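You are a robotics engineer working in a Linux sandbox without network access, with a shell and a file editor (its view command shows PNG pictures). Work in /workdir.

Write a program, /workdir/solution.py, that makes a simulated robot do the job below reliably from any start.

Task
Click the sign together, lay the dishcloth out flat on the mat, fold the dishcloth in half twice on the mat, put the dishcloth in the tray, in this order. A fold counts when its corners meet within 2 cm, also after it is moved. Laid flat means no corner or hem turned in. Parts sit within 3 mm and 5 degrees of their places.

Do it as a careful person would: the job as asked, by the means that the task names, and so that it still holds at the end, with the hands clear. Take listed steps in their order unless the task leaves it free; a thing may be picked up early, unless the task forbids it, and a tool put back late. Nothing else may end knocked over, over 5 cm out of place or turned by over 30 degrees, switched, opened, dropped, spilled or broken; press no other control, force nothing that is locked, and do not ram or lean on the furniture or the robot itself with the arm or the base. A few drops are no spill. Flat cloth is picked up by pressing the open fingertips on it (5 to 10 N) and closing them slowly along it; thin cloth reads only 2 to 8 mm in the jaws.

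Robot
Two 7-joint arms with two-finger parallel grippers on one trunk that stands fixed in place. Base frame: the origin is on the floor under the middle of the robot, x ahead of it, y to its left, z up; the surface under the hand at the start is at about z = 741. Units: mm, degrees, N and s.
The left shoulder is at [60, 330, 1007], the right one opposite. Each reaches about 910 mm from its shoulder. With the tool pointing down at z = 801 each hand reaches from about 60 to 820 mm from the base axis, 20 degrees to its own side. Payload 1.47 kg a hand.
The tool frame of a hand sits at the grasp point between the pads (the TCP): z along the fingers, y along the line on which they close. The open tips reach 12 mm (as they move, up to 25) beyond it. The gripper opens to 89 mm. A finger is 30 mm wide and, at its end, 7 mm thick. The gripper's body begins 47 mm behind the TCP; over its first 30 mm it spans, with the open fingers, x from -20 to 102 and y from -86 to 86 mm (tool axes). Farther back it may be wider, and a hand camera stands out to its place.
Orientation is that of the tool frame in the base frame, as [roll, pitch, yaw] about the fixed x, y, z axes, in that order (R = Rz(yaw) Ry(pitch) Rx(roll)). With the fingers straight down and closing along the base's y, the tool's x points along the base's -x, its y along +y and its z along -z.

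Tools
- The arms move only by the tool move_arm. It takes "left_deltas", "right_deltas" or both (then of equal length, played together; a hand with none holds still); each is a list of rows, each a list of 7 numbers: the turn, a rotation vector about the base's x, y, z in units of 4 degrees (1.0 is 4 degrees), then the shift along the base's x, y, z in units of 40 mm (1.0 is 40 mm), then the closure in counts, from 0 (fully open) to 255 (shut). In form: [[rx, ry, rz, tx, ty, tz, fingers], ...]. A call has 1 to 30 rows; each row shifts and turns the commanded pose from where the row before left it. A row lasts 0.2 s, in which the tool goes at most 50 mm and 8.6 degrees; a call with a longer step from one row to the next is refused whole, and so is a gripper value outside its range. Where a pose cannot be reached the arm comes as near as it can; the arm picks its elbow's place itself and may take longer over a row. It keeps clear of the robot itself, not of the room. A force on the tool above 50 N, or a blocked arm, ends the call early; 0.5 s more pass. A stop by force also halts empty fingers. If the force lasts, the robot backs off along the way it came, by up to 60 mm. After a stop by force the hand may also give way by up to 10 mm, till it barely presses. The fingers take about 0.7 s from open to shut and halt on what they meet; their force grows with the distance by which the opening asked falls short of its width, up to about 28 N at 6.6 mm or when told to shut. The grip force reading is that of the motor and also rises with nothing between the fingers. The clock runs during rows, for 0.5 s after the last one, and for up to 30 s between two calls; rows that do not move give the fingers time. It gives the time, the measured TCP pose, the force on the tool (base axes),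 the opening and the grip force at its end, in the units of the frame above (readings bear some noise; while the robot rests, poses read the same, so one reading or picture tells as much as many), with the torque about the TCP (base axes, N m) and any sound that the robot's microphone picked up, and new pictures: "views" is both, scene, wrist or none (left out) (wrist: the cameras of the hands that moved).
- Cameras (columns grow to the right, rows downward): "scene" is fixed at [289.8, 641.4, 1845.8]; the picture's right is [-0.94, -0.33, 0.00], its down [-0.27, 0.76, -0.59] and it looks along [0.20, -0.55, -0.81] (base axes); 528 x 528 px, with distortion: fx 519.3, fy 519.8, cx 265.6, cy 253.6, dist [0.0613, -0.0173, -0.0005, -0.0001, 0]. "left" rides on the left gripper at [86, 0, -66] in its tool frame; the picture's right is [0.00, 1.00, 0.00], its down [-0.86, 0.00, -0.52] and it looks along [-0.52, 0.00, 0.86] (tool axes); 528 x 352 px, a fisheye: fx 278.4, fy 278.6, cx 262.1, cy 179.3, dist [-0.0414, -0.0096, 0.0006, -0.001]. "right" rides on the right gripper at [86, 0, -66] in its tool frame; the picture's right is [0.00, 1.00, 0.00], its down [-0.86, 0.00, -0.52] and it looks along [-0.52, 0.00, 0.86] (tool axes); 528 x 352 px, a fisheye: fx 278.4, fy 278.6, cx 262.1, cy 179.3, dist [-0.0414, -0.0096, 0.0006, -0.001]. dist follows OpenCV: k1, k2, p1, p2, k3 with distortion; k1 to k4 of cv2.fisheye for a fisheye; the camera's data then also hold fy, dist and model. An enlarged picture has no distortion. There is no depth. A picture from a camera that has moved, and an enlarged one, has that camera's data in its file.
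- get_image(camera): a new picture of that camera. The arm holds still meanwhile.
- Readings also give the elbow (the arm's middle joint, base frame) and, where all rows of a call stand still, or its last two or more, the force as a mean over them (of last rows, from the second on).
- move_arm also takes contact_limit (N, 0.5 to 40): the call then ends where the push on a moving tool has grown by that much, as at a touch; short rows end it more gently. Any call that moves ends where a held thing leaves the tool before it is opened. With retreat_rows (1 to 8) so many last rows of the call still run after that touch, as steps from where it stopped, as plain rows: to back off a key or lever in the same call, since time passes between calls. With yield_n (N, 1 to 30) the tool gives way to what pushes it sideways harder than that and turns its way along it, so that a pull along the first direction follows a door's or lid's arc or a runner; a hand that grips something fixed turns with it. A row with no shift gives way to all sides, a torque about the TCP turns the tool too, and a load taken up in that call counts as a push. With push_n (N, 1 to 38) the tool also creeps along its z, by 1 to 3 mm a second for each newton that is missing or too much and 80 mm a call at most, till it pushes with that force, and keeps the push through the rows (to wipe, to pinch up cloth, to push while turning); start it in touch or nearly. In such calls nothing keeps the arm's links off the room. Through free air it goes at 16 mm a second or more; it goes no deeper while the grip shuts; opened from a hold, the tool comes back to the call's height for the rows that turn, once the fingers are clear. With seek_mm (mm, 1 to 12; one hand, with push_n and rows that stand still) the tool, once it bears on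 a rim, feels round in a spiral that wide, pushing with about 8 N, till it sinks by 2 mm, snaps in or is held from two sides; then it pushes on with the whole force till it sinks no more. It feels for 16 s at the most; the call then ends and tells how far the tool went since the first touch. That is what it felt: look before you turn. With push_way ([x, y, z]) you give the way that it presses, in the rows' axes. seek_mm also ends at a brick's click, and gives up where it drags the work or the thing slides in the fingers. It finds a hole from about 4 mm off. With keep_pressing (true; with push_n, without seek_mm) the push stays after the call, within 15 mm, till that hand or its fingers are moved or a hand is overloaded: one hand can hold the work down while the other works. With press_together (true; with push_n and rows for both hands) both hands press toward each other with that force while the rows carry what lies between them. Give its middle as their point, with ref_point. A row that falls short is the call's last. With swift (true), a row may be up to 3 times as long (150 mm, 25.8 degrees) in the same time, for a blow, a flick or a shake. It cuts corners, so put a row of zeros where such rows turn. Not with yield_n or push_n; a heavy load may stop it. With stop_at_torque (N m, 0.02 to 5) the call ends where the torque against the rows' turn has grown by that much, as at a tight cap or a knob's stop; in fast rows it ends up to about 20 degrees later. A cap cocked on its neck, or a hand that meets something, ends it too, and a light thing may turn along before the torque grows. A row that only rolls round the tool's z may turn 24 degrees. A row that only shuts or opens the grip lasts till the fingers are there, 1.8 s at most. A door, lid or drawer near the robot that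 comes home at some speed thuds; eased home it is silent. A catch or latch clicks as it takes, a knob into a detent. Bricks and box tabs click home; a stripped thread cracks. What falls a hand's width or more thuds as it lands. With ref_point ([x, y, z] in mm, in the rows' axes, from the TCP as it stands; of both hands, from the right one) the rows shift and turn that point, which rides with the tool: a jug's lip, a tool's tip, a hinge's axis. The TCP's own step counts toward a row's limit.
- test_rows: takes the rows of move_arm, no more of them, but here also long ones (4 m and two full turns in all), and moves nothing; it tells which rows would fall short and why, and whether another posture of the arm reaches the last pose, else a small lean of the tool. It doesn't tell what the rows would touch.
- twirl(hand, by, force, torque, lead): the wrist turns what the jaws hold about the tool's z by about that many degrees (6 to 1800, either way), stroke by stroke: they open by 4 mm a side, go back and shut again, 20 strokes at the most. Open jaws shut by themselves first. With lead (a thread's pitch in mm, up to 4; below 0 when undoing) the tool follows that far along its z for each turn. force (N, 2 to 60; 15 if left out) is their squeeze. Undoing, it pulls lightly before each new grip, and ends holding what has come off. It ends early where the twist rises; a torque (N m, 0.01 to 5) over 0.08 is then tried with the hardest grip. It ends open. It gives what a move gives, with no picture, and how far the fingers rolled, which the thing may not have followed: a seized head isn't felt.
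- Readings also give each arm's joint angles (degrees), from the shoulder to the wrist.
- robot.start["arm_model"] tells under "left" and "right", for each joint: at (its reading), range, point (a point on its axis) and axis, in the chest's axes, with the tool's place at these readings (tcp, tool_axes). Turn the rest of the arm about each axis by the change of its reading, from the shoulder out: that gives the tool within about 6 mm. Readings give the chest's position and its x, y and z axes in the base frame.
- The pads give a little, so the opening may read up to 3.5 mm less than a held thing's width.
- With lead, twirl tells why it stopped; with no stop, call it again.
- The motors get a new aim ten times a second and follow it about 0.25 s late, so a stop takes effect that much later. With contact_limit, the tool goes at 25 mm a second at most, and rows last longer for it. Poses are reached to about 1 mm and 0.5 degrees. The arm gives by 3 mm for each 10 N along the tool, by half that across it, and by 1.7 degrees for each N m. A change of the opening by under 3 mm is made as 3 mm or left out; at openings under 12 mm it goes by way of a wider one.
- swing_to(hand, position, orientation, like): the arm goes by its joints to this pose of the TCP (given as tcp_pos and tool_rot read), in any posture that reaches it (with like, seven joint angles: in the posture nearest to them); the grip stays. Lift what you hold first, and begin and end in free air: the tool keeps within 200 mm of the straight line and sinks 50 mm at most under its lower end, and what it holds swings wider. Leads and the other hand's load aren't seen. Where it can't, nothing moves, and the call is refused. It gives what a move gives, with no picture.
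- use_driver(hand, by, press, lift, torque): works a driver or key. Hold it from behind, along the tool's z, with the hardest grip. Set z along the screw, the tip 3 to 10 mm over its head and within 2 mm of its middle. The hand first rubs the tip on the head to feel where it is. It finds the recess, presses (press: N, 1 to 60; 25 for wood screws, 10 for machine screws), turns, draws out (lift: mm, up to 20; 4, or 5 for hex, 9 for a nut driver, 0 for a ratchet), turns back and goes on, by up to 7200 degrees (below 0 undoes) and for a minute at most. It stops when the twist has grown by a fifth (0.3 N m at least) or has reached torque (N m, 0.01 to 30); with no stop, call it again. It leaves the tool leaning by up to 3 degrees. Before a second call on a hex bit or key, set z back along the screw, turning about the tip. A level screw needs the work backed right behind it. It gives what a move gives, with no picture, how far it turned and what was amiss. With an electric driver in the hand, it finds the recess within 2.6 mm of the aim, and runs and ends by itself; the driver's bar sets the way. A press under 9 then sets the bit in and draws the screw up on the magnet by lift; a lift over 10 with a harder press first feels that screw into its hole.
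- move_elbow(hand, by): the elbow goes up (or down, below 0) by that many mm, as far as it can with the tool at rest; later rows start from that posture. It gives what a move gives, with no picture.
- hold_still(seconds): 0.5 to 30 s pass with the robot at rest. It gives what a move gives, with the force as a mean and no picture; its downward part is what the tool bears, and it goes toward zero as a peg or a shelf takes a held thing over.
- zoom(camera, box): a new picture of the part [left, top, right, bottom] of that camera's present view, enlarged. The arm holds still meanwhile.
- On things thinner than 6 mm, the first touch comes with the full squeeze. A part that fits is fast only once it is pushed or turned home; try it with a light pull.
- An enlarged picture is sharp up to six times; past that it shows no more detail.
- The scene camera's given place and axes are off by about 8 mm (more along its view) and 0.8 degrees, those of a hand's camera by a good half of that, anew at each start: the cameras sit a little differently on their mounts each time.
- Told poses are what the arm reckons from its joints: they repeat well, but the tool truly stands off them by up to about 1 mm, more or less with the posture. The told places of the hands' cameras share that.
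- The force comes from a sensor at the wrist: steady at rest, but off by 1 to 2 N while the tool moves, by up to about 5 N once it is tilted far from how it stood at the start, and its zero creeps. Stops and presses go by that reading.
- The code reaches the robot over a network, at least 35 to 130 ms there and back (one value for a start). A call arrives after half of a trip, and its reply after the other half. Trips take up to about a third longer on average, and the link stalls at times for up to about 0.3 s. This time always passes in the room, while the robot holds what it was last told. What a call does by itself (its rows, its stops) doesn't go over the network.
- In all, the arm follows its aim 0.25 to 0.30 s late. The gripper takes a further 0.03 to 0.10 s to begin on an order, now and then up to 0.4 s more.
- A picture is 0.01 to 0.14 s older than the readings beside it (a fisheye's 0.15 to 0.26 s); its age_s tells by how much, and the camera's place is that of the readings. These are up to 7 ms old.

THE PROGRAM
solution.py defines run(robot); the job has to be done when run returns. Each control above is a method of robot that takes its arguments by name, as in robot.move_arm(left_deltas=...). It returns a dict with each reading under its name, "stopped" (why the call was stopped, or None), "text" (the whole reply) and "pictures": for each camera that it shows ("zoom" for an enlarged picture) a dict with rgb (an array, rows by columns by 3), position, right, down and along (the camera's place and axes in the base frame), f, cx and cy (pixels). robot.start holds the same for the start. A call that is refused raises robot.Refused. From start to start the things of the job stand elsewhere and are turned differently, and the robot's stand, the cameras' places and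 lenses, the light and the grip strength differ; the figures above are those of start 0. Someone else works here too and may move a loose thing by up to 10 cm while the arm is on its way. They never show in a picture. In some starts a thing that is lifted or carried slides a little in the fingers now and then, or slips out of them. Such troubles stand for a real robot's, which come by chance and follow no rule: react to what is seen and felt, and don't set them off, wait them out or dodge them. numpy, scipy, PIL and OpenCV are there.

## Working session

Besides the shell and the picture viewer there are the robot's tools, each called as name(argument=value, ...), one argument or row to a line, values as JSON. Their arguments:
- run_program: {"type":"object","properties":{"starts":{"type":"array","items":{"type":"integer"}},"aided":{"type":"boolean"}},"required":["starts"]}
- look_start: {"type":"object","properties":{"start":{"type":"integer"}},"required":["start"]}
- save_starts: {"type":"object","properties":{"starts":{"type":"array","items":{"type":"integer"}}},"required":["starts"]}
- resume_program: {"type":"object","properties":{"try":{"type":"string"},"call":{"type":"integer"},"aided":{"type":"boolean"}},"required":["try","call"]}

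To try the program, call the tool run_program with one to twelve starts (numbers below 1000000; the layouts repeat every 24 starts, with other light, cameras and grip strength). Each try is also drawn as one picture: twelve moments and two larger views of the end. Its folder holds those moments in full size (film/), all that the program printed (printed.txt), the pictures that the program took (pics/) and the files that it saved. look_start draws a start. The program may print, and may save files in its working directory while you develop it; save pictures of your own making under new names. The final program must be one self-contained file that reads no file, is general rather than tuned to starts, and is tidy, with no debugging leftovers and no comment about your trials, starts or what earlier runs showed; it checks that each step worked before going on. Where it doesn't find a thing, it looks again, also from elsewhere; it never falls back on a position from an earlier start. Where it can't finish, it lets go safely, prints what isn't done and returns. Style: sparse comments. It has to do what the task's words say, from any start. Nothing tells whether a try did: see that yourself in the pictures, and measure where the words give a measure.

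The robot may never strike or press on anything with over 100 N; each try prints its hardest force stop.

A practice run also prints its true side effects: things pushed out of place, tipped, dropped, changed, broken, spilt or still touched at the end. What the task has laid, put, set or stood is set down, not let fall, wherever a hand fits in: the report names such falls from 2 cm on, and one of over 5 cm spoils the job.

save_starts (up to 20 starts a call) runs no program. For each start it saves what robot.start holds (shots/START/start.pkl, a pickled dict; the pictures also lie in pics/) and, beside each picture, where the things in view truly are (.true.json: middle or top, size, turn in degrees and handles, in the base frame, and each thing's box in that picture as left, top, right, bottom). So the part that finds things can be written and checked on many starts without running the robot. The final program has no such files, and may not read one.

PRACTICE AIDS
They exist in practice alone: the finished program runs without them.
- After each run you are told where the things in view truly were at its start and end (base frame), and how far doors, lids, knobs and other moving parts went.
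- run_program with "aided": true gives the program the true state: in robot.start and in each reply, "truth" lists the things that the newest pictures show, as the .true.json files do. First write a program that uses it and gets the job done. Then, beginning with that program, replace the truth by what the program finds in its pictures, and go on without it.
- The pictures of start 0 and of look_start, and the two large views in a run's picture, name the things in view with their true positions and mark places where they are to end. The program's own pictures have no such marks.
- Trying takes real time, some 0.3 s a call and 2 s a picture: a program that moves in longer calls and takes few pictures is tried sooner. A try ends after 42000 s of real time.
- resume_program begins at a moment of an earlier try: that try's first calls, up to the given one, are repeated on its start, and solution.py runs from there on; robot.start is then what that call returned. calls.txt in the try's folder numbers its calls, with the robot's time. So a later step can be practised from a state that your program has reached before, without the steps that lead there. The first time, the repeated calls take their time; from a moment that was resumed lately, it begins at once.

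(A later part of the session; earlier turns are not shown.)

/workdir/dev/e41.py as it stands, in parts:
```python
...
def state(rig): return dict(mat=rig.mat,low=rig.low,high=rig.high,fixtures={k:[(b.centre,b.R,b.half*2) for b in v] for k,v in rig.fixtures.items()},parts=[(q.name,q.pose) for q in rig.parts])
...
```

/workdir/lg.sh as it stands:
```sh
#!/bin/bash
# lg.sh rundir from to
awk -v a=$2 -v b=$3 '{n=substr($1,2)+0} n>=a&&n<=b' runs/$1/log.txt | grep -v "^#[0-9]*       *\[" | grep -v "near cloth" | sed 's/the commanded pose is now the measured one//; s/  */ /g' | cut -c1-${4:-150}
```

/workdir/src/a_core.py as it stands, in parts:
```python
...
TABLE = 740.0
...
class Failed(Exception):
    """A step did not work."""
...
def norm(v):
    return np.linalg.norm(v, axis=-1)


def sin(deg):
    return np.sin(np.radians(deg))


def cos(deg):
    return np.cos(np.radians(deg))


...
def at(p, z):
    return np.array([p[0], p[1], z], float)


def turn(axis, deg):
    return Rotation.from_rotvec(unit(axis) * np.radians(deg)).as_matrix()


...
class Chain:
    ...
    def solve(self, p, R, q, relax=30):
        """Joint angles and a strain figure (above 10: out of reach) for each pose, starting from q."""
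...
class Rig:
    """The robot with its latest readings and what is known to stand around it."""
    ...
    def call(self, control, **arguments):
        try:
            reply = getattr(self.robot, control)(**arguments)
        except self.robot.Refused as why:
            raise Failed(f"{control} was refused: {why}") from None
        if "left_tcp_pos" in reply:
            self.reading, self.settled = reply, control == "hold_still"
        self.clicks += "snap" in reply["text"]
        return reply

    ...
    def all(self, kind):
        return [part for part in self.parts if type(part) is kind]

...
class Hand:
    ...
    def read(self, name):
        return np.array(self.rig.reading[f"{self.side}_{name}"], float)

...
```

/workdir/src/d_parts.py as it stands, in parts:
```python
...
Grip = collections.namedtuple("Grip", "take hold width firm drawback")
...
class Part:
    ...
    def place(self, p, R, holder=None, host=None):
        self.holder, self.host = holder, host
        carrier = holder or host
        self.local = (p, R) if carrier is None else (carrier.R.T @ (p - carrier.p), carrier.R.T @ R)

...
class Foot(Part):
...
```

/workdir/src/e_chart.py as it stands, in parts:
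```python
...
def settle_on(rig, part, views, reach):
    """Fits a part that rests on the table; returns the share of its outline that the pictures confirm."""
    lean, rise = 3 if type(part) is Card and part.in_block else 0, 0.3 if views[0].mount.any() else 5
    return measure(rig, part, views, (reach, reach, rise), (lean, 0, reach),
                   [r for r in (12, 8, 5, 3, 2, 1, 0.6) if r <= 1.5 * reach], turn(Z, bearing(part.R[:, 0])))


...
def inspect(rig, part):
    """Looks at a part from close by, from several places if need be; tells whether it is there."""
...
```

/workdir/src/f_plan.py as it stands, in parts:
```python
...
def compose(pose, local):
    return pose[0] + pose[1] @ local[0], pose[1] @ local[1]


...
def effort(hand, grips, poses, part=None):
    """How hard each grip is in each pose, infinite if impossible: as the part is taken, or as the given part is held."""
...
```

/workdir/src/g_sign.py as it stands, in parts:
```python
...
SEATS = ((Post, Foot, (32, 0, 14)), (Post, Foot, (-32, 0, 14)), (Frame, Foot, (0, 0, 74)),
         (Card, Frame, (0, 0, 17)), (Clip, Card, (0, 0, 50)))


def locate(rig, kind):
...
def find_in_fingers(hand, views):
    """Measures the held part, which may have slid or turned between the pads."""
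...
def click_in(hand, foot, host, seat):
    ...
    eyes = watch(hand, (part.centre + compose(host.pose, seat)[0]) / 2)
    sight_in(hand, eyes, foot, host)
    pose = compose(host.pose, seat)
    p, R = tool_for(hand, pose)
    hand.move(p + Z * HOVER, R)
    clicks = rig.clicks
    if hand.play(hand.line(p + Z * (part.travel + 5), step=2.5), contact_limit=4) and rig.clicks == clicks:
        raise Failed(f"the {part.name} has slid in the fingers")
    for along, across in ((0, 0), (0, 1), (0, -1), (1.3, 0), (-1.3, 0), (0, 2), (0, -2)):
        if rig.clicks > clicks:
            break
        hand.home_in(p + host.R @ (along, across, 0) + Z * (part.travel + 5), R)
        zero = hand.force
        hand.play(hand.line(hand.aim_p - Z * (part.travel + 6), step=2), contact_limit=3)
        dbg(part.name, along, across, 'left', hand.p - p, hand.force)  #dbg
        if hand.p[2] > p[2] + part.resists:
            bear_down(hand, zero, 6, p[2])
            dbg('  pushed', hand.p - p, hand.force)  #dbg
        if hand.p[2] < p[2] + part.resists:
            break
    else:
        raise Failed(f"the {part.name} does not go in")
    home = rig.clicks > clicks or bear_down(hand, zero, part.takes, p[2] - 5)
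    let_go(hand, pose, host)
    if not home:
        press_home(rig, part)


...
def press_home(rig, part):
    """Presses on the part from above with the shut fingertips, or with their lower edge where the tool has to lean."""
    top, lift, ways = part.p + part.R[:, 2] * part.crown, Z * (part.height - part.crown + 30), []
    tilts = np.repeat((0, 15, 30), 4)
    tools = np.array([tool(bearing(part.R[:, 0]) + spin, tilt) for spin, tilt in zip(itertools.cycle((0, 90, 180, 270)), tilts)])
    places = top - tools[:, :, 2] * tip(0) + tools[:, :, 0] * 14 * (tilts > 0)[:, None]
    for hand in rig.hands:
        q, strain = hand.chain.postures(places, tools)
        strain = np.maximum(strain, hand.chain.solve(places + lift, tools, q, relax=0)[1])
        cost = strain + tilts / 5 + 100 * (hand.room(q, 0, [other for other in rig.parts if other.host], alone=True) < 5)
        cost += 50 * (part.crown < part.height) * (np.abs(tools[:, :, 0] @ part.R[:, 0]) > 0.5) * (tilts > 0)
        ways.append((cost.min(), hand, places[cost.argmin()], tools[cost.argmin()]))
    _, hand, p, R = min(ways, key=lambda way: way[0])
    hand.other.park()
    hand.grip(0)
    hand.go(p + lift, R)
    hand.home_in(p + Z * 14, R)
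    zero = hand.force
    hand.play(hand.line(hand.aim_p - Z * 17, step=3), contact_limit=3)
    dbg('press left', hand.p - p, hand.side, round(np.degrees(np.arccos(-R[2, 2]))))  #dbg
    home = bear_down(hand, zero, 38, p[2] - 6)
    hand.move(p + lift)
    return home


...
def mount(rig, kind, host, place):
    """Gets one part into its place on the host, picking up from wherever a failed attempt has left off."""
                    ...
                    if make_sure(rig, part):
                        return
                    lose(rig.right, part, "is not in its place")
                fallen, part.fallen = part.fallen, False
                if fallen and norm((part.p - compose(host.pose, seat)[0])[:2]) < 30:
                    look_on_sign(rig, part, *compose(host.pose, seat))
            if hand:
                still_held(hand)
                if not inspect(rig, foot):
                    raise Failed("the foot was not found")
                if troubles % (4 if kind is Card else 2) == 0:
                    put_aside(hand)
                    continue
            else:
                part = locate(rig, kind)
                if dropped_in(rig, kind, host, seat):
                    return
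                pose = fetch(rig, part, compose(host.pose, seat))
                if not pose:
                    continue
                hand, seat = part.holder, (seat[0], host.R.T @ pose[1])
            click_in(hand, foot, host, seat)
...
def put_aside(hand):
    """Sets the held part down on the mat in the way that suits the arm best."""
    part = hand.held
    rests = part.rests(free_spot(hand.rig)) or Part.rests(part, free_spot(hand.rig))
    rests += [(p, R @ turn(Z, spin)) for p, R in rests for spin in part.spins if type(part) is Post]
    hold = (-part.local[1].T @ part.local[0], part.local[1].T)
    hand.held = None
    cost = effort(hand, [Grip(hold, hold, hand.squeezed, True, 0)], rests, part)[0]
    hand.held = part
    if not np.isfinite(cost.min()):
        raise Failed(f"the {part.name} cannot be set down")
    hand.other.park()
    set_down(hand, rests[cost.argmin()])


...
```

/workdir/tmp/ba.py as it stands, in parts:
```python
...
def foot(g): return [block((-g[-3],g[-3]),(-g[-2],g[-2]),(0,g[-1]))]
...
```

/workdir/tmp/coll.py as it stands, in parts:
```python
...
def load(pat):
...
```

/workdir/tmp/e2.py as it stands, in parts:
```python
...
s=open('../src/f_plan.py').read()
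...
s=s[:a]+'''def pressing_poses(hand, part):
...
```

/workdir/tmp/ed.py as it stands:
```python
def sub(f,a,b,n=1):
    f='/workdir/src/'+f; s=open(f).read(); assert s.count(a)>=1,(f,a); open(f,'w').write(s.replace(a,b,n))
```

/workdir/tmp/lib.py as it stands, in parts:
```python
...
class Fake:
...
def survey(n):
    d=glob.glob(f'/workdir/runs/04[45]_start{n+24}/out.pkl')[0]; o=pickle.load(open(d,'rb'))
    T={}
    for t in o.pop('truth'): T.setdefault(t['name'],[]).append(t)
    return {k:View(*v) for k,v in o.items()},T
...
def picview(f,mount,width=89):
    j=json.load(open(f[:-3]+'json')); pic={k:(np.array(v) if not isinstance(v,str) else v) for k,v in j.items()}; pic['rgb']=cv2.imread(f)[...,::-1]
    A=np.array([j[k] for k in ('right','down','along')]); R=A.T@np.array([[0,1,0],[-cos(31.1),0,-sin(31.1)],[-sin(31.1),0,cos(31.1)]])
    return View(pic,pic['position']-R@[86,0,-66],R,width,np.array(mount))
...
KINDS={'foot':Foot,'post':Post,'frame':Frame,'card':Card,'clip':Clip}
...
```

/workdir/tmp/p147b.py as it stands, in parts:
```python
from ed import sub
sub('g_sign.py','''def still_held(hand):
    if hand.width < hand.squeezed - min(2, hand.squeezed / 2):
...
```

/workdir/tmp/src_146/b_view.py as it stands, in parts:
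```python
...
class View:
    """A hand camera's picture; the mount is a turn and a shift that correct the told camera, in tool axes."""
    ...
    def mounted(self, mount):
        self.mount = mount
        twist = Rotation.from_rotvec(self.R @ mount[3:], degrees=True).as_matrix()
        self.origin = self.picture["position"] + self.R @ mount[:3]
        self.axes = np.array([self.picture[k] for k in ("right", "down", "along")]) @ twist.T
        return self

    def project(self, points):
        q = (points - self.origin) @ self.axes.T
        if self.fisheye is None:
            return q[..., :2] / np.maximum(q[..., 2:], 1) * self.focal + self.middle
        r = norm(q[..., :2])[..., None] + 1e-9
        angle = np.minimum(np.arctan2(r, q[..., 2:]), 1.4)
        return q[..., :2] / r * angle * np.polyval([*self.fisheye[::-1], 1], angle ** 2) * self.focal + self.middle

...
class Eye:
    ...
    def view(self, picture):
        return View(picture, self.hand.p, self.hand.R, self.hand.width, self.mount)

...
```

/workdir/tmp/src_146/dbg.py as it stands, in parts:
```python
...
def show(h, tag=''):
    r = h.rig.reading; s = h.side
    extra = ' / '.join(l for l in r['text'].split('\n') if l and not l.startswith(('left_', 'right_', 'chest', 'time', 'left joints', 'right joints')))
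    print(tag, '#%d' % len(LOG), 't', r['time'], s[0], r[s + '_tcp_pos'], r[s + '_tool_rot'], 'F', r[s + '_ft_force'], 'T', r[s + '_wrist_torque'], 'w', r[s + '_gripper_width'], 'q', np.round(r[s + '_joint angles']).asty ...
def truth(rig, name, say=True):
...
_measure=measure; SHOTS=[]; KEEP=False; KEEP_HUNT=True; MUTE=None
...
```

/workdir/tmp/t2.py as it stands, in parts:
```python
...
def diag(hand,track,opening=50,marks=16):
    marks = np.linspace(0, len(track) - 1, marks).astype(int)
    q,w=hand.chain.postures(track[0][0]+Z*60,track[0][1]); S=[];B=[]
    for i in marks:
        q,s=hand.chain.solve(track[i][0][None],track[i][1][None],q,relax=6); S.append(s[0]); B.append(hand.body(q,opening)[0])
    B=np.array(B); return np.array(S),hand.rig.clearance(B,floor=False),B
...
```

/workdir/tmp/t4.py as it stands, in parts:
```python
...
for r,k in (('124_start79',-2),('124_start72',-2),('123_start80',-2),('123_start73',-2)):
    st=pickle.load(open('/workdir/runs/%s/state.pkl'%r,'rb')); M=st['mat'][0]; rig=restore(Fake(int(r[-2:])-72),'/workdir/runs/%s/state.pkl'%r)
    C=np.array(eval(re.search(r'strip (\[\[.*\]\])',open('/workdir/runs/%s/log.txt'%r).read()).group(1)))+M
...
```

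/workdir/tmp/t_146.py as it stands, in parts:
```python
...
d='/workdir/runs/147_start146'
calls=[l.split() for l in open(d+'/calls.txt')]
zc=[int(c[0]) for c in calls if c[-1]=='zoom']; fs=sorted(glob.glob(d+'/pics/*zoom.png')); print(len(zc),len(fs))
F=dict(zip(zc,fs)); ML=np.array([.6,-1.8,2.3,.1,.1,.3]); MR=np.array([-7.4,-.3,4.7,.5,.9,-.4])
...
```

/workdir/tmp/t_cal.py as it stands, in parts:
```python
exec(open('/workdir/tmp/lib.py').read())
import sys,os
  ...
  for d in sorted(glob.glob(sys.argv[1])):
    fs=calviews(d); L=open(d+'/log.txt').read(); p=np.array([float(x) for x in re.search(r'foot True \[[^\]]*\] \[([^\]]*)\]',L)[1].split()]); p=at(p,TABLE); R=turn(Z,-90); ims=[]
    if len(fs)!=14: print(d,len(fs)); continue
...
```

```bash
cd /workdir/tmp && cat > t_cal3.py <<'P'
exec(open('/workdir/tmp/t_cal.py').read().split("if __name__")[0])
D={**pickle.load(open('cal_a.pkl','rb')),**pickle.load(open('cal_b.pkl','rb'))}
class V(View):
    pass
def light(f):
    j=json.load(open(f[:-3]+'json')); pic={k:(np.array(v) if not isinstance(v,str) else v) for k,v in j.items()}; pic['rgb']=np.zeros((2,2,3))
    A=np.array([j[k] for k in ('right','down','along')]); R=A.T@np.array([[0,1,0],[-cos(31.1),0,-sin(31.1)],[-sin(31.1),0,cos(31.1)]])
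    return View(pic,pic['position']-R@[86,0,-66],R,89)
R=turn(Z,-90)
def res(seen,m,q,p):
    face=Foot.face@(turn(Z,q[3])@R).T+p+q[:3]
    return np.array([(view.mounted(m).project(face)-c)*norm(p-view.origin)/view.focal[0] for view,c in seen])
def single(seen,p):
    v=least_squares(lambda v:np.r_[res(seen,v[:6],v[6:],p).ravel()/.4,v[:3]/4,v[3:6]/.4,v[8]/.5],np.zeros(10),loss='soft_l1').x
    return v
if __name__=='__main__':
  E=[]
  for d,(t,seen) in D.items():
    S=[[(light(f),c) for f,s,c in seen[7*k:7*k+7] if s>.6] for k in (0,1)]
    vs=[single(s,t) for s in S]; ms=[res(s,v[:6],v[6:],t).reshape(len(s),-1).std(1).max() for s,v in zip(S,vs)]
    E.append(np.r_[vs[0][6:9],vs[1][6:9],ms])
    if np.abs(E[-1][[0,1,3,4]]).max()>1.1: print(d[-12:],E[-1])
  E=np.array(E); print(len(E),'mean',E.mean(0),'sd',E.std(0))
P
python t_cal3.py
```

```text
134_start120 [-1.25 -0.64 -0.66 -0.03 -0.83  0.42  0.46  0.37]
134_start123 [-0.63  1.32 -0.93  0.18  0.11  0.77  0.29  0.25]
134_start126 [-0.51  0.44 -1.6  -1.19  1.66  1.01  0.38  0.32]
144_start132 [-0.37 -1.25 -0.28  0.25  0.04  0.54  0.23  0.19]
144_start139 [-1.25 -1.47 -1.55  0.14 -0.54  0.19  0.35  0.18]
144_start140 [-0.56 -0.78  0.02 -0.06 -1.47  1.09  0.33  0.44]
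147_start146 [-0.14 -0.07 -0.32  2.22  0.36  1.11  0.27  0.67]
/146_start80 [ 1.88  0.76 -0.54  0.03  0.44  0.62  0.42  0.19]
48 mean [-0.05 -0.13 -0.37  0.06  0.03  0.58  0.29  0.31] sd [0.57 0.62 0.41 0.56 0.49 0.35 0.17 0.22]
```

```bash
cd /workdir/tmp && cat > t_cal4.py <<'P'
exec(open('/workdir/tmp/t_cal3.py').read().split("if __name__")[0])
# linearised: per view Jacobians wrt mount(6) and foot(4)
L=[]
for d,(t,seen) in D.items():
    cams=[]
    for k in (0,1):
        S=[(light(f),c) for f,s,c in seen[7*k:7*k+7] if s>.6]; v=single(S,t); r0=res(S,v[:6],v[6:],t).reshape(len(S),-1)
        J=np.stack([(res(S,(v+e)[:6],(v+e)[6:],t).reshape(len(S),-1)-r0)/1e-3 for e in 1e-3*np.eye(10)],-1)
        cams.append((v,r0,J,[(s.origin-t,s.axes) for s,c in S]))
    L.append((d,cams))
pickle.dump(L,open('cal_lin.pkl','wb'))
P
python t_cal4.py; cat > t_cal5.py <<'P'
import pickle,numpy as np,itertools
np.set_printoptions(precision=2,suppress=True,linewidth=200)
L=pickle.load(open('cal_lin.pkl','rb'))
def normal(cam,sc,sp,sr,robust,zs=.5):
    v,r0,J,_=cam; y=J@v-r0   # J x = y
    W=[]
    for Jv in J:
        C=sc**2*np.eye(len(Jv))+Jv[:,:6]@np.diag([sp**2]*3+[sr**2]*3)@Jv[:,:6].T; W.append(np.linalg.inv(C))
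    P=np.diag(1/np.array([4.5,4.5,4.5,.45,.45,.45,99,99,zs,99])**2); w=np.ones(len(J))
    for it in range(6 if robust else 1):
        A=P+sum(wi*Jv.T@Wv@Jv for wi,Jv,Wv in zip(w,J,W)); b=sum(wi*Jv.T@Wv@yv for wi,Jv,Wv,yv in zip(w,J,W,y)); x=np.linalg.solve(A,b)
        e=np.array([(Jv@x-yv)@Wv@(Jv@x-yv) for Jv,Wv,yv in zip(J,W,y)]); w=1/(1+e/robust) if robust else w
    return x,A,b,e
if __name__=='__main__':
  for sc,sp,sr,rob in [(.4,0,0,0),(.4,0,0,3),(.15,.3,.05,0),(.15,.3,.05,5),(.3,.3,.05,5),(.3,.15,.03,3),(.5,.3,.05,3),(.15,.3,0,5),(.15,0,.08,5),(1,.3,.05,1),(.5,.15,.0,1),(.5,.1,.0,.3)]:
    E=np.array([[normal(c,sc,sp,sr,rob)[0][6:9] for c in cams] for d,cams in L]); E0=E-E.mean(0); n=np.linalg.norm(E0[...,:2],axis=-1).ravel()
    print(sc,sp,sr,rob,'sd',E0.std((0,1)),'worst',np.sort(n)[-5:],'146R',E[[d[-12:] for d,_ in L].index('147_start146'),1])
P
python t_cal5.py
```

```text
Traceback (most recent call last):
  File "/workdir/tmp/t_cal4.py", line 1, in <module>
    exec(open('/workdir/tmp/t_cal3.py').read().split("if __name__")[0])
    ~~~~^^^^^^^^^^^^^^^^^^^^^^^^^^^^^^^^^^^^^^^^^^^^^^^^^^^^^^^^^^^^^^^
  File "<string>", line 1
    exec(open('/workdir/tmp/t_cal.py').read().split("
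                                                    ^
SyntaxError: unterminated string literal (detected at line 1)
Traceback (most recent call last):
  File "/workdir/tmp/t_cal5.py", line 3, in <module>
    L=pickle.load(open('cal_lin.pkl','rb'))
                  ~~~~^^^^^^^^^^^^^^^^^^^^
FileNotFoundError: [Errno 2] No such file or directory: 'cal_lin.pkl'
```

```bash
cd /workdir/tmp && sed -i '1s/.*/exec(open("t_cal3.py").read().split("if __name__=="+chr(39))[0])/' t_cal4.py && python t_cal4.py && python t_cal5.py
```

```text
0.4 0 0 0 sd [0.56 0.56 0.37] worst [1.58 1.81 2.05 2.12 2.21] 146R [2.25 0.39 1.47]
0.4 0 0 3 sd [0.58 0.56 0.27] worst [1.51 1.86 2.03 2.18 2.25] 146R [2.21 0.31 0.32]
0.15 0.3 0.05 0 sd [0.53 0.52 0.22] worst [1.47 1.48 1.72 2.08 2.11] 146R [2.11 0.1  0.68]
0.15 0.3 0.05 5 sd [0.55 0.53 0.13] worst [1.55 1.58 1.73 2.12 2.24] 146R [2.31 0.12 0.2 ]
0.3 0.3 0.05 5 sd [0.56 0.54 0.15] worst [1.53 1.71 1.76 2.13 2.24] 146R [2.29 0.21 0.26]
0.3 0.15 0.03 3 sd [0.57 0.55 0.2 ] worst [1.51 1.8  1.92 2.19 2.21] 146R [2.24 0.28 0.27]
0.5 0.3 0.05 3 sd [0.57 0.55 0.14] worst [1.53 1.79 1.88 2.15 2.24] 146R [2.28 0.26 0.22]
0.15 0.3 0 5 sd [0.57 0.54 0.15] worst [1.55 1.77 1.78 2.13 2.34] 146R [2.4  0.17 0.12]
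0.15 0 0.08 5 sd [0.51 0.52 0.19] worst [1.47 1.49 1.75 2.   2.05] 146R [2.05 0.06 0.4 ]
1 0.3 0.05 1 sd [0.58 0.55 0.1 ] worst [1.54 1.82 2.03 2.2  2.24] 146R [2.28 0.28 0.12]
0.5 0.15 0.0 1 sd [0.58 0.56 0.16] worst [1.49 1.88 2.04 2.22 2.28] 146R [2.25 0.29 0.13]
0.5 0.1 0.0 0.3 sd [0.59 0.56 0.09] worst [1.5  1.92 2.03 2.23 2.33] 146R [2.27 0.28 0.07]
```

```bash
cd /workdir/tmp && cat > t_cal6.py <<'P'
exec(open('t_cal5.py').read().split("if __name__")[0])
for name,k in (('147_start146',1),('147_start147',1),('147_start149',0),('146_start80',0),('134_start126',1)):
    cams=next(c for d,c in L if d.endswith(name)); v,r0,J,geo=cams[k]; y=J@v-r0
    print(name,k,v)
    P=np.diag(1/np.array([4.5,4.5,4.5,.45,.45,.45,.01,.01,.01,99])**2)*.16; x0=np.r_[np.zeros(8),(-.37,.58)[k],0]
    A=P+np.einsum('nki,nkj->ij',J,J); x=np.linalg.solve(A,np.einsum('nki,nk->i',J,y)+P@x0); print('  fixed',x)
    for Jv,yv,r,(o,ax) in zip(J,y,r0,geo):
        e=(Jv@x-yv).reshape(-1,2); r=r.reshape(-1,2)
        print('   cam',o.round(),'down',ax[1].round(2),'free',r.mean(0),(r-r.mean(0)).std().round(2),'fixed',e.mean(0),(e-e.mean(0)).std().round(2))
P
python t_cal6.py
```

```text
147_start146 1 [-7.45 -0.31  4.74  0.5   0.88 -0.43  2.22  0.36  1.11  0.15]
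  fixed [-11.25  -0.55   4.35   1.02   1.46  -1.81   0.06   0.02   0.58   1.59]
   cam [  -8. -153.  202.] down [-0.04 -0.91 -0.42] free [ 0.22 -0.02] 0.15 fixed [-1.28 -0.56] 0.37
   cam [-41. -63. 242.] down [-0.54 -0.84 -0.08] free [-0.86 -0.31] 0.28 fixed [-1.85  0.06] 0.3
   cam [  1.   9. 208.] down [-0.04 -0.96  0.26] free [-0.02  0.07] 0.18 fixed [-1.78 -1.22] 0.37
   cam [  8.   4. 209.] down [-0.86 -0.45  0.26] free [ 0.03 -0.09] 0.15 fixed [-0.05  0.33] 0.2
   cam [-113.  -57.  166.] down [-0.8  -0.42 -0.42] free [0.67 1.21] 0.61 fixed [0.64 1.44] 0.39
   cam [  9.  -6. 210.] down [-0.81  0.52  0.27] free [-0.06  0.11] 0.21 fixed [ 2.11 -0.03] 0.32
   cam [-128.   84.  202.] down [-0.76  0.49 -0.42] free [ 0.01 -0.24] 0.3 fixed [2.21 0.14] 0.48
147_start147 1 [ 1.59  4.    1.67 -0.74  0.39 -0.45 -0.93 -0.26  0.14 -0.21]
  fixed [ 4.11  1.1   2.02 -1.76 -0.13  0.36 -0.03 -0.01  0.58 -1.43]
   cam [ -2. -70. 250.] down [-0.09 -0.99 -0.07] free [-0.06  0.79] 0.33 fixed [0.73 0.65] 0.28
   cam [ -6.  20. 258.] down [ 0.41 -0.87  0.27] free [ 0.25 -0.12] 0.18 fixed [1.18 0.47] 0.31
   cam [-125.    6.  174.] down [-0.91  0.08 -0.41] free [ 0.13 -0.63] 0.3 fixed [ 0.16 -0.83] 0.37
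   cam [ 19.   4. 258.] down [-0.87 -0.4   0.27] free [ 0.17 -0.24] 0.12 fixed [ 0.1  -0.85] 0.22
   cam [ -68. -104.  175.] down [-0.52 -0.75 -0.41] free [-1.81  0.1 ] 0.27 fixed [-0.84 -0.03] 0.38
   cam [ 14. -16. 258.] down [-0.79  0.55  0.27] free [-0.22  0.06] 0.12 fixed [-1.12 -0.12] 0.22
   cam [-28.  49. 207.] down [-0.42  0.91 -0.07] free [0.23 0.14] 0.19 fixed [-0.29  0.65] 0.27
147_start149 0 [-4.5   1.96  5.67  0.09 -0.28 -1.11 -0.35 -0.06 -0.23  0.62]
  fixed [-4.26  1.03  6.08 -0.14 -0.35 -0.97 -0.01 -0.01 -0.37  0.39]
   cam [ -3.  -8. 208.] down [0.38 0.88 0.28] free [ 0.01 -0.14] 0.07 fixed [0.01 0.17] 0.06
   cam [ -5.  73. 242.] down [-0.11  0.99 -0.06] free [-0.13  0.07] 0.11 fixed [-0.33  0.19] 0.14
   cam [-120.  -12.  166.] down [-0.91 -0.11 -0.4 ] free [-1.7  -0.05] 0.15 fixed [-1.4 -0.1] 0.15
   cam [ 14.  -5. 207.] down [-0.88  0.38  0.28] free [0.13 0.11] 0.06 fixed [ 0.26 -0.07] 0.07
   cam [-70. 102. 167.] down [-0.54  0.74 -0.4 ] free [ 0.11 -0.26] 0.3 fixed [ 0.09 -0.17] 0.35
   cam [-54. -42. 242.] down [-0.8  -0.59 -0.06] free [0.13 0.25] 0.27 fixed [0.47 0.06] 0.24
   cam [ 10.  12. 207.] down [-0.39 -0.88  0.28] free [ 0.25 -0.06] 0.1 fixed [ 0.9  -0.13] 0.11
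146_start80 0 [-2.34 -4.53  0.69  0.06  0.27 -0.02  1.88  0.76 -0.54  0.4 ]
  fixed [-7.15 -3.71 -0.52  0.96  1.32 -2.54  0.06  0.02 -0.38  3.05]
   cam [ 31.  62. 248.] down [ 0.36  0.93 -0.07] free [-0.12 -0.06] 0.08 fixed [ 0.7  -1.53] 0.2
   cam [  9. -21. 258.] down [-0.15  0.95  0.27] free [ 0.21 -0.12] 0.05 fixed [ 1.24 -0.68] 0.25
   cam [-124.  -19.  172.] down [-0.9  -0.14 -0.41] free [-0.83 -0.01] 0.1 fixed [-1.04  0.24] 0.53
   cam [ 16.  -5. 213.] down [-0.9   0.35  0.27] free [ 0.11 -0.  ] 0.1 fixed [0.66 0.3 ] 0.22
   cam [-74.  99. 172.] down [-0.57  0.71 -0.41] free [-0.14  0.07] 0.15 fixed [ 1.11 -0.56] 0.62
   cam [ 12.  10. 258.] down [-0.75 -0.6   0.27] free [0.03 0.27] 0.06 fixed [-1.17  2.07] 0.14
   cam [-25. -58. 205.] down [-0.36 -0.93 -0.07] free [ 0.35 -0.14] 0.16 fixed [-1.56  0.23] 0.28
134_start126 1 [-0.04  1.11 -3.41  0.46 -0.07 -0.18 -1.19  1.66  1.01  0.09]
  fixed [ 0.44  4.7  -3.16  1.16 -0.24 -0.85 -0.02  0.02  0.58  1.04]
   cam [  23. -154.  212.] down [ 0.14 -0.9  -0.41] free [-0.1  -0.03] 0.22 fixed [-0.69  1.54] 0.13
   cam [-26. -69. 253.] down [-0.36 -0.93 -0.06] free [-0.06 -0.16] 0.18 fixed [0.11 0.84] 0.18
   cam [-48. -39. 210.] down [-0.78 -0.62 -0.07] free [0.36 0.05] 0.07 fixed [0.49 0.14] 0.07
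   cam [ 14.  10. 263.] down [-0.75 -0.6   0.28] free [ 0.23 -0.04] 0.12 fixed [ 0.7  -0.23] 0.11
   cam [-100.  -81.  176.] down [-0.71 -0.57 -0.4 ] free [-0.42  0.1 ] 0.18 fixed [-0.29  0.3 ] 0.17
   cam [-73. -12. 252.] down [-0.99 -0.15 -0.07] free [0.18 0.09] 0.06 fixed [ 0.44 -1.03] 0.05
   cam [-145.   56.  212.] down [-0.85  0.33 -0.4 ] free [-0.32 -0.08] 0.25 fixed [-0.76 -1.59] 0.19
```

```bash
cd /workdir/tmp && cat > t_si.py <<'P'
exec(open('/workdir/tmp/lib.py').read())
import sys,types
measure=_measure
SE={'post':None,'frame':(0,0,74),'card':(0,0,91),'clip':(0,0,141)}
class FE:
    def __init__(s,vs): s.vs=list(vs)
    def zoom(s,*a): return s.vs.pop(0)
def cases(d):
    calls=[l.split() for l in open(d+'/calls.txt')]; zc=[int(c[0]) for c in calls if c[-1]=='zoom']; F=dict(zip(zc,sorted(glob.glob(d+'/pics/*zoom.png'))))
    L=open(d+'/log.txt').read().split('\n')
    try: M=pickle.load(open(d+'/state.pkl','rb'))['mounts']
    except: M={'146':[np.array([.6,-1.8,2.3,.1,.1,.3]),np.array([-7.4,-.3,4.7,.5,.9,-.4])]}.get(d[-3:])
    if M is None: return
    side=None; done=set(); posts=[]
    for i,l in enumerate(L):
        if m:=re.search(r'PLAN (\w+) (\w+)',l): side=m[2]
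        if (m:=re.match(r'#(\d+) +meas m\d+ (post|frame|card|clip) sup \S+ \[([^\]]*)\] d \[([^\]]*)\]',l)):
            n=int(m[1]); c,dd=(np.array(x.split(),float) for x in (m[3],m[4]))
            if n in done or not all(k in F for k in range(n-1,n+3)) or n-2 in F: continue
            done.add(n); after=next((x for x in L[i:] if ' left [' in x or 'FAILED' in x),'')
            yield n,m[2],side,c-dd,[F[k] for k in range(n-1,n+5) if k in F],M,after
def build(d,n,name,side,c,fs,M):
    rig=Rig(Fake(0)); rig.fixtures={'tray':[]}; h=rig.left if side=='left' else rig.right; k=int(side=='right')
    w={'post':17,'frame':19,'card':1.5,'clip':11}[name]
    vs=[picview(f,M[k if j%2==0 else 1-k],w if j%2==0 else 89) for j,f in enumerate(fs)]
    r=dict(rig.reading)
    for hh,v,ww in ((h,vs[0],w),(h.other,vs[1],89)):
        r[hh.side+'_tcp_pos']=v.p; r[hh.side+'_tool_rot']=Rotation.from_matrix(v.R).as_euler('xyz',degrees=True); r[hh.side+'_gripper_width']=ww
    rig.reading=r; R=turn(Z,-90); K=KINDS[name]
    fp=at(c,TABLE)
    if name=='post': fp[1]=round(c[1]/50)*50 if abs(c[1]-round(c[1]/50)*50)>25 else (lambda a,b:a if abs(a-round(a/50)*50)<abs(b-round(b/50)*50) else b)(c[1]-32,c[1]+32)
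    foot=Foot(fp,R); foot.confirmed=True; rig.parts=[foot]; host=foot
    for KK,q in ((Post,(32,0,14)),(Post,(-32,0,14)),(Frame,(0,0,74)),(Card,(0,0,17))):
        if KK is K: break
        x=KK(Z,np.eye(3)); x.place(*compose(host.pose if KK is Card else foot.pose,(np.array(q,float),np.eye(3))),host=host if KK is Card else foot); rig.parts.append(x)
        if KK is not Post: host=x
    part=K(Z,R); part.place(c-Z*part.height/2,R,holder=h); h.held=part; rig.parts.append(part)
    seat={'post':(fp-at(c,TABLE))[1]*X+14*Z,'frame':74*Z,'card':17*Z,'clip':50*Z}[name]
    return rig,h,[FE(vs[0::2]),FE(vs[1::2])],foot,host,seat
old_sight_in=sight_in
exec(open('new_si.py').read())
SUP=[]
def measure(rig,part,views,*a,**k):
    s=_measure(rig,part,views,*a,**k); SUP.append((part.name,len(views),s)); return s
for d in sorted(sum((glob.glob('/workdir/runs/'+a) for a in sys.argv[1:]),[])):
    for n,name,side,c,fs,M,after in cases(d):
        out=[]
        for f in (old_sight_in,sight_in):
            rig,h,eyes,foot,host,seat=build(d,n,name,side,c,fs,M); SUP.clear()
            try: f(h,eyes,foot,host); e=(h.held.p-compose(host.pose,(seat,np.eye(3)))[0]-50*Z)@foot.R
            except Failed as why: e=np.full(3,np.nan)
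            out.append('%s %.2f %.2f'%(e.round(1),max([s for a,k,s in SUP if a==name and k==2] or [0]),[s for a,k,s in SUP if a=='foot' and k==2][-1]))
        print(d[-3:],n,name[:4],side[0],' | '.join(out),'|',re.sub(r' +',' ',after.split('left')[-1])[:22],flush=True)
P
cat > new_si.py <<'P'
def sight_in(hand, eyes, foot, host):
    rig, part = hand.rig, hand.held
    near = [eye.zoom(part.centre, 140) for eye in eyes]
    whole = [eye.zoom((foot.centre + host.centre) / 2, 170 + host.p[2] - TABLE) for eye in eyes]
    close = [eye.zoom(host.centre, 140) for eye in eyes if host is not foot]
    measure(rig, foot, whole, (6, 6, 4 * (len(eyes) - 1)), (0, 0, 6), axes=foot.R)
    rise = foot.p[2] - TABLE
    for view in near[1:] + whole[1:] + close[1:]:
        view.origin = view.origin - Z * rise
    foot.place(at(foot.p, TABLE), foot.R)
    find_in_fingers(hand, near)
    if settle_on(rig, foot, whole, 4) < (0.35 if foot.confirmed else 0.5):
        raise Failed("the foot has been moved")
    if close:
        measure(rig, host, close, (0, 0.7, 0.7), (0.7, 0.3, 0.5), (3, 2, 1, 0.6), host.R)
    if type(part) in (Card, Clip):
        for thing, views in ((part, near), (foot, whole)):
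            measure(rig, thing, views[-1:], (2, 0, 0), (0, 0, 0), (3, 2, 1, 0.6), foot.R)
P
(timeout 550 python t_si.py '147_start14[4-9]' > o1.txt 2>&1 & timeout 550 python t_si.py '147_start15*' > o2.txt 2>&1; wait); cat o1.txt o2.txt
```

```text
144 122 post r [-2.2 -1.3  0. ] 0.93 0.59 | [-1.9 -0.9 -0.4] 0.93 0.60 |  [-0.28 0.28 9.24] [-1
144 169 post r [-1.3  1.8 -2.1] 0.95 0.65 | [-0.6  2.4 -2.9] 0.94 0.66 |  [-0.02 0.51 0.72] [-0
144 243 fram l [-0.2  0.4 -0. ] 0.64 0.81 | [-0.2  0.2 -0.1] 0.65 0.82 |  [-0.02 -0.24 -0.12] [
144 310 card l [-1.1  0.8  1.5] 1.00 0.76 | [-1.1  0.8  1.5] 1.00 0.76 |  [ 0.14 0.16 -1.4 ] [-
144 374 clip l [0.6 0.5 3.2] 0.96 0.73 | [0.4 0.5 0.5] 0.97 0.77 |  [ 0.45 -0.12 6.79] [-
145 137 post l [2.1 1.2 0.9] 0.88 0.78 | [-1.6  0.7 -2.1] 0.97 0.73 |  [ 0.43 -0.69 11.18] [
145 210 post r [-2.  -0.2  1.9] 0.80 0.46 | [-4.7 -2.3  4.9] 0.83 0.52 |  [-0.58 0.47 1.07] [0.
145 251 fram l [-1.8 -1.1  2.7] 0.66 0.71 | [-1.9 -0.3  1. ] 0.67 0.79 |  [-0.93 0.04 10.29] [-
145 331 card l [-0.5  2.1  3.2] 0.84 0.61 | [-0.6  2.1  1.3] 0.84 0.69 |  [ 0.43 0.01 -0.81] [-
145 373 clip l [-0.2 -0.5  0.7] 0.81 0.63 | [-0.2 -0.6 -2.6] 0.84 0.72 |  [0.56 0.2 7.11] [ 0.3
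146 165 post r [ 0.3  2.1 -2.2] 0.77 0.61 | [ 0.3  1.8 -1.9] 0.82 0.61 |  [ 0.94 -0.53 0.47] [ 
146 207 post r [-0.  -0.7 -1. ] 0.77 0.59 | [ 0.  -0.9 -0.4] 0.82 0.64 |  [ 0.92 -0.25 0.37] [ 
146 249 fram r [ 1.2  0.8 -3.7] 0.66 0.71 | [ 1.1  0.4 -2.7] 0.65 0.80 |  [ 0.73 -0.36 8.15] [ 
Traceback (most recent call last):
  File "/workdir/tmp/t_si.py", line 50, in <module>
    try: f(h,eyes,foot,host); e=(h.held.p-compose(host.pose,(seat,np.eye(3)))[0]-50*Z)@foot.R
         ~^^^^^^^^^^^^^^^^^^
  File "<string>", line 1687, in sight_in
  File "/workdir/tmp/t_si.py", line 7, in zoom
    def zoom(s,*a): return s.vs.pop(0)
                           ~~~~~~~~^^^
IndexError: pop from empty list
150 144 post l [ 0.5 -1.   0.1] 0.91 0.78 | [ 0.5 -1.  -0. ] 0.88 0.79 |  [ 0.27 -0.16 0.66] [ 
150 183 post l [-1.2  0.3 -2. ] 0.85 0.67 | [-1.4  0.6 -4. ] 0.91 0.65 |  [0.33 0.54 0.68] [ 0.
150 226 fram r [ 1.7 -1.1  1.6] 0.76 0.76 | [ 1.7 -0.2  0.7] 0.77 0.78 |  [-0.08 0.44 -0.58] [-
150 296 card l [ 0.5 -0.4  1. ] 1.00 0.58 | [ 0.6 -0.5  2.9] 1.00 0.63 |  [ 0.48 -0.13 -1.7 ] [
150 361 clip l [ 1.  -0.2  0.7] 0.98 0.67 | [ 1.3 -0.5  1.7] 0.99 0.69 |  [ 0.56 -0.35 6.8 ] [-
152 124 post r [0.2 1.  0.5] 0.68 0.73 | [ 1.7  1.4 -0.6] 0.66 0.73 |  [-1.11 0.26 4.78] [ 1
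152 192 post l [ 1.8 -1.4 -0.1] 0.91 0.60 | [-2.  -1.6 -2.7] 0.86 0.63 |  [-0.14 -0.17 0.55] [ 
152 233 fram r [-1.8  0.4  1.2] 0.67 0.82 | [-1.7  0.1  1.7] 0.67 0.81 |  [-0.16 0.2 7.92] [ 0.
152 313 card l [1.4 0.5 1.3] 1.00 0.54 | [ 1.5  0.5 -0.3] 0.98 0.65 |  [ 0.25 -0.38 -0.26] [
152 357 clip l [1.4 0.7 4.3] 0.94 0.52 | [1.2 1.9 2.6] 0.93 0.63 |  [0.55 0.02 6.8 ] [0.8
154 122 post l [ 1.1 -1.  -2.4] 0.83 0.72 | [ 1.1 -0.3 -3.1] 0.89 0.77 |  [-0. -0.17 0.31] [0.5
154 176 post r [-1.   1.1 -0.9] 0.86 0.69 | [-1.1  0.9 -0.7] 0.88 0.68 |  [0.14 0.27 0.56] [ 0.
154 220 fram r [0.3 0.8 1.4] 0.70 0.84 | [0.4 0.9 1.2] 0.70 0.82 |  [-0.02 0.15 -0.57] [-
154 289 card l [-1.5  0.6 -0.9] 0.89 0.71 | [-0.3  0.7 -0.8] 0.81 0.66 |  [-0.6 0.13 -1.55] [-0
154 330 clip l [-0.8 -2.3  2.4] 1.00 0.71 | [-1.1 -0.2  0.7] 0.98 0.75 |  [ 0.23 -0.03 5.46] [-
155 127 post r [-0.4 -0.3  1.6] 0.89 0.76 | [-0.4 -0.1  1.3] 0.85 0.75 |  [-0.34 0.39 0.53] [-1
155 170 post r [1.2 0.2 0.9] 0.96 0.72 | [1.4 0.3 0.6] 0.96 0.73 |  [0.14 0.14 0.77] [-0.
155 212 fram l [ 0.6 -0.9  0.5] 0.64 0.78 | [ 0.6 -0.9  0.5] 0.64 0.78 |  [ 0.07 0.06 -0.21] [0
155 260 card l [-0.1 -0.8  0.4] 1.00 0.61 | [-0.1 -0.8  0.4] 1.00 0.61 |  [ 0.23 0.37 -1.22] [-
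155 301 clip l [-1.   0.7  0.1] 0.95 0.65 | [-1.1  0.7  0. ] 0.97 0.64 |  [0.31 0.29 6.45] [0.2
```

```bash
cd /workdir/tmp && sed -i 's/def zoom(s,\*a): return s.vs.pop(0)/def zoom(s,*a): return s.vs.pop(0) if len(s.vs)>1 else s.vs[0]/' t_si.py && (timeout 550 python t_si.py '147_start146' > o1.txt 2>&1 & timeout 550 python t_si.py '147_start14[7-9]' > o2.txt 2>&1; wait); cat o1.txt o2.txt
```

```text
146 165 post r [ 0.3  2.1 -2.2] 0.77 0.61 | [ 0.3  1.8 -1.9] 0.82 0.61 |  [ 0.94 -0.53 0.47] [ 
146 207 post r [-0.  -0.7 -1. ] 0.77 0.59 | [ 0.  -0.9 -0.4] 0.82 0.64 |  [ 0.92 -0.25 0.37] [ 
146 249 fram r [ 1.2  0.8 -3.7] 0.66 0.71 | [ 1.1  0.4 -2.7] 0.65 0.80 |  [ 0.73 -0.36 8.15] [ 
146 328 card l [-6.3  0.1  4.7] 0.74 0.43 | [-4.5  0.3 -2.4] 0.68 0.44 | #330 FAILED the foot h
146 350 card l [-1.9  2.   0.6] 0.76 0.44 | [-1.1 -0.5 -4. ] 0.75 0.55 |  [-0.36 -0.36 5.31] [-
146 394 clip l [ 0.3 -3.4  5.4] 0.96 0.43 | [ 0.3 -3.4  2.5] 0.94 0.52 | #396 FAILED the foot h
146 414 clip l [-0.8 -2.  -0.6] 0.93 0.51 | [-0.8  0.6 -3.1] 0.91 0.53 |  [-0.64 0.24 14. ] [-0
146 510 clip l [-0.3 -1.9  7.1] 0.96 0.43 | [-0.4 -1.4  3.8] 0.94 0.50 |  [-0.14 -0.23 13.82] [
146 583 clip l [-0.5 -0.3  1.5] 0.96 0.43 | [-0.5  0.5 -2. ] 0.94 0.51 |  [ 0.84 -0.44 13.29] [
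146 668 clip l [-0.7 -1.3  1.6] 0.96 0.43 | [-0.5  1.8 -3.2] 0.92 0.57 |  [ 0.33 0.5 12.97] [-0
147 127 post r [ 0.5  0.  -1.9] 0.81 0.52 | [-1.4 -1.3 -0.3] 0.88 0.49 |  [ 0.31 -0.92 -0.46] [
147 167 post r [-0.6 -0.6 -2.3] 0.80 0.50 | [-0.7 -0.7 -2.2] 0.80 0.50 |  [-0.06 0.18 16.5 ] [ 
147 247 post r [  2.3  -4.5 -15.2] 0.92 0.49 | [  2.   -4.7 -15. ] 0.94 0.51 |  [ 0.33 -0.3 -0.17] [0
147 286 fram r [-0.9  0.6 -2.2] 0.52 0.66 | [-1.   0.9 -2.7] 0.51 0.66 |  [ 0.27 -0.05 -0.64] [
147 331 card l [-0.9 -0.4  1.1] 0.98 0.68 | [-0.8 -0.5  1.3] 0.98 0.69 |  [ 0.25 -0.02 -1.77] [
147 418 clip r [-0.6  0.3  1.1] 0.93 0.63 | [-0.6  0.3  1.1] 0.93 0.62 |  [0.53 0.21 7.28] [0.1
148 149 post r [ 3.8 -2.  -2. ] 0.83 0.58 | [ 0.5 -4.3  0.6] 0.91 0.59 |  [ 0.96 -0.12 6.87] [ 
148 198 post r [ 0.2  1.5 -2.2] 0.86 0.49 | [ 0.2  1.4 -2.2] 0.86 0.48 |  [ 0.5 -0.01 4.32] [ 0
148 259 fram r [-1.3 -0.5 -0.5] 0.64 0.83 | [-1.3 -0.6  0.1] 0.66 0.83 |  [-0.02 0.03 9.39] [ 0
148 314 card r [-0.9  0.4 -0.7] 0.84 0.68 | [-0.9  0.4 -0.8] 0.84 0.67 |  [ 0.11 0.44 -1.86] [-
148 354 clip l [ 0.2 -0.6 -1.8] 1.00 0.68 | [ 0.2 -1.1 -1.4] 1.00 0.71 |  [-0.05 -0.19 10.16] [
149 125 post r [-0.4  0.3 -0.9] 0.83 0.81 | [ 0.1  0.4 -1.3] 0.80 0.80 |  [0.41 0.17 0.04] [-0.
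149 170 post r [ 0.3 -2.4  0.6] 0.79 0.71 | [ 0.2 -2.4  0.6] 0.79 0.71 |  [ 0.73 -0.07 0.16] [-
149 233 fram r [ 0.1 -1.4 -1.6] 0.61 0.81 | [ 0.1 -2.5 -0.3] 0.62 0.86 |  [ 0.35 0.42 -0.63] [ 
149 279 card l [ 1.5  0.2 -2.3] 0.86 0.63 | [ 1.4  0.3 -2.4] 0.86 0.63 |  [ 0.81 0.06 -1.02] [ 
149 345 clip l [-0.6 -0.6  1.4] 0.94 0.60 | [-0.8 -1.  -0.8] 0.95 0.61 |  [ 0.17 -0.07 6.09] [ 
```

```bash
cd /workdir/tmp && cat > p148.py <<'P'
from ed import sub
sub('g_sign.py','''    for along, across in ((0, 0), (0, 1), (0, -1), (1.3, 0), (-1.3, 0), (0, 2), (0, -2)):
        if rig.clicks > clicks:
            break
''','''    stops, resists = [], part.resists
    for along, across in SEARCH[:7 if type(part) is Card else None]:
        if rig.clicks > clicks:
            break
''')
sub('g_sign.py','''        if hand.p[2] > p[2] + part.resists:
''','''        if hand.p[2] > p[2] + resists:
''')
sub('g_sign.py','''        if hand.p[2] < p[2] + part.resists:
            break
''','''        if hand.p[2] < p[2] + resists:
            break
        stops.append(hand.p[2] - p[2])
        resists = part.resists + max(0, np.median(stops) - part.travel - 2) * (len(stops) > 1)
''')
sub('g_sign.py','''(Clip, Card, (0, 0, 50)))
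''','''(Clip, Card, (0, 0, 50)))
SEARCH = ((0, 0), (0, 1), (0, -1), (1.3, 0), (-1.3, 0), (0, 2), (0, -2), (0, 3.1), (0, -3.1), (0, 4.2), (0, -4.2))
''')
sub('g_sign.py','''                if not inspect(rig, foot):
                    raise Failed("the foot was not found")
                if troubles % (4 if kind is Card else 2) == 0:
                    put_aside(hand)
                    continue
''','''                if not inspect(rig, foot) or troubles % (4 if kind is Card else 2) == 0:
                    put_aside(hand)
                    if not (foot.confirmed or inspect(rig, foot)):
                        raise Failed("the foot was not found")
                    continue
''')
sub('g_sign.py','''    hold = (-part.local[1].T @ part.local[0], part.local[1].T)
    hand.held = None
    cost = effort(hand, [Grip(hold, hold, hand.squeezed, True, 0)], rests, part)[0]
''','''    rests, lifts = zip(*[((p + Z * lift, R), lift) for p, R in rests for lift in (0, 5, 10)])
    hold = (-part.local[1].T @ part.local[0], part.local[1].T)
    hand.held = None
    cost = effort(hand, [Grip(hold, hold, hand.squeezed, True, 0)], rests, part)[0] + np.multiply(lifts, 5)
''')
sub('g_sign.py',"round(np.degrees(np.arccos(-R[2, 2])))","round(np.degrees(np.arccos(min(1, -R[2, 2]))))")
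P
python p148.py; cd ..; ./lg.sh 147_start156 0 500 150 | grep -v "meas" | head -90
```

```text
#23 tray sure 0.65 [ 510. -450. 740.] -3.5
#28 rec m3 foot True [0.94 0.95 0.94] [664. 50. 755.]
#81 tray sure 0.72 [ 510. -452. 740.] -3.5
#87 rec m6 card True [0.84 0.84 0.84] [665. 196. 778.]
#91 rec m9 clip True [0.65 0.65 0.66] [578. 326. 755.]
#96 rec m12 frame True [0.98 0.98 0.98] [ 671. -179. 768.]
#100 rec m20 post True [0.53 0.79 0.79 0.7 0.99 0.99 0.99 0.52] [ 687. -100. 749.]
#104 rec m28 post True [0.39 0.43 0.68 0.47 0.59 0.59 0.61 0.45] [ 657. -271. 748.]
#104 PLAN post right True
#114 FAILED swing_to was refused: it found no way there; nothing moved < call _logged swing go click_in
#128 post 0 0 left [0.04 0.41 7.45] [ 1.3 -2.8 -2.2]
#135 pushed [-0.46 0.51 1.15] [ 1.4 -2.2 -0.1]
#153 check post 0.94 -1.4
#153 PLAN post right True
#166 FAILED the post was not gripped < take_hold pick fetch mount build_sign
#172 rec m44 post True [0.32 0.41 0.61 1. 0.85 0.84 0.37 0.32] [ 642. -320. 749.]
#172 DRAG post left 17.88431507726056 [642,-320,749] [-96,80,0] [[70,-46,54],[9,-70,-71],[71,54,-45]]
#190 rec m52 post False [0. 0. 0. 0. 0. 0. 0. 0.] [ 546. -240. 749.]
#193 rec m52 post False [] [ 546. -240. 749.]
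#196 rec m52 post False [] [ 546. -240. 749.]
#222 rec m52 post False [] [290. 36. 749.]
#225 rec m52 post False [] [290. 36. 749.]
#228 rec m52 post False [] [290. 36. 749.]
#231 rec m52 post False [] [286. 66. 749.]
#234 rec m52 post False [] [286. 66. 749.]
#237 rec m52 post False [] [286. 66. 749.]
#237 hull post 0.36 [656,48,768] [[71,28,-64],[63,15,76],[31,-95,-7]]
#258 hull post 0.39 [656,46,779] [[-70,-47,54],[-66,13,-74],[27,-87,-40]]
#258 hull post 0.39 [657,48,770] [[-31,4,-95],[91,31,-29],[28,-95,-13]]
#258 hull post 0.34 [670,49,763] [[-98,22,2],[-5,-9,-99],[-21,-97,10]]
#258 hull post 0.14 [936,-394,813] [[93,21,30],[21,38,-90],[-30,90,31]]
#284 hull post 0.15 [950,-416,889] [[-2,74,-67],[-100,-2,0],[-1,67,74]]
#284 hull post 0.14 [950,-433,890] [[-100,-3,2],[4,-79,61],[0,61,79]]
#284 hull post 0.13 [950,-459,891] [[59,69,-41],[-80,45,-40],[-9,57,82]]
#296 cover [[-211,513,-34],[-212,236,-69],[125,181,1],[155,437,4]]
#296 cover m0.75 a0.77 yaw -8 at [-54,342] warp 19 err 59
#331 rec m216 post False [] [282. -10. 749.]
#334 rec m216 post False [] [282. -10. 749.]
#338 rec m225 post False [0.45 0.45 0.39 0.37 0.36 0.36 0.39 0.38 0.49] [282. -10. 749.]
#342 rec m234 post False [0.14 0.14 0.36 0.36 0.36 0.36 0.36 0.09 0.4 ] [286. 30. 749.]
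#345 rec m234 post False [] [286. 30. 749.]
#348 rec m234 post False [] [286. 30. 749.]
#353 rec m234 post False [] [286. 66. 749.]
#356 rec m234 post False [] [286. 66. 749.]
#359 rec m234 post False [] [286. 66. 749.]
#362 rec m234 post False [] [282. 96. 749.]
#365 rec m234 post False [] [282. 96. 749.]
#368 rec m234 post False [] [282. 96. 749.]
#368 hull post 0.37 [657,46,770] [[-32,-35,88],[-88,-23,-42],[35,-91,-23]]
#389 hull post 0.41 [658,46,779] [[-96,-27,1],[-13,43,-90],[23,-86,-45]]
#389 hull post 0.4 [656,48,772] [[-75,-34,57],[-60,-2,-80],[29,-94,-19]]
#389 hull post 0.38 [656,48,763] [[95,31,4],[-7,6,100],[30,-95,8]]
#389 hull post 0.2 [641,-320,751] [[4,-3,100],[6,-100,-3],[100,6,-4]]
#433 rec m330 post False [] [ 288. -140. 749.]
#437 rec m339 post False [0.42 0.42 0.4 0.37 0.36 0.37 0.38 0.36 0.38] [ 288. -140. 749.]
#440 rec m339 post False [] [ 288. -140. 749.]
#444 rec m348 post False [0.36 0.36 0.36 0.36 0.36 0.36 0.36 0.36 0.43] [282. -52. 749.]
#447 rec m348 post False [] [282. -52. 749.]
#451 rec m357 post False [0.16 0.2 0.36 0.36 0.4 0.38 0.39 0.15 0.62] [282. -52. 749.]
#456 rec m357 post False [] [288. 40. 749.]
#459 rec m357 post False [] [288. 40. 749.]
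#462 rec m357 post False [] [288. 40. 749.]
#467 rec m366 post False [0.37 0.37 0.37 0.36 0.36 0.36 0.36 0.36 0.6 ] [ 284. -110. 749.]
#470 rec m366 post False [] [ 284. -110. 749.]
#474 rec m375 post False [0.2 0.19 0.35 0.38 0.39 0.39 0.36 0.12 0. ] [ 284. -110. 749.]
#474 hull post 0.38 [653,41,772] [[84,54,-2],[19,-25,95],[51,-80,-31]]
#493 hull post 0.39 [657,45,779] [[-63,20,-75],[73,49,-48],[27,-85,-45]]
#493 hull post 0.38 [657,47,770] [[12,-13,98],[-95,-29,8],[27,-95,-16]]
#493 hull post 0.36 [653,46,763] [[-34,-24,-91],[86,31,-40],[38,-92,11]]
```

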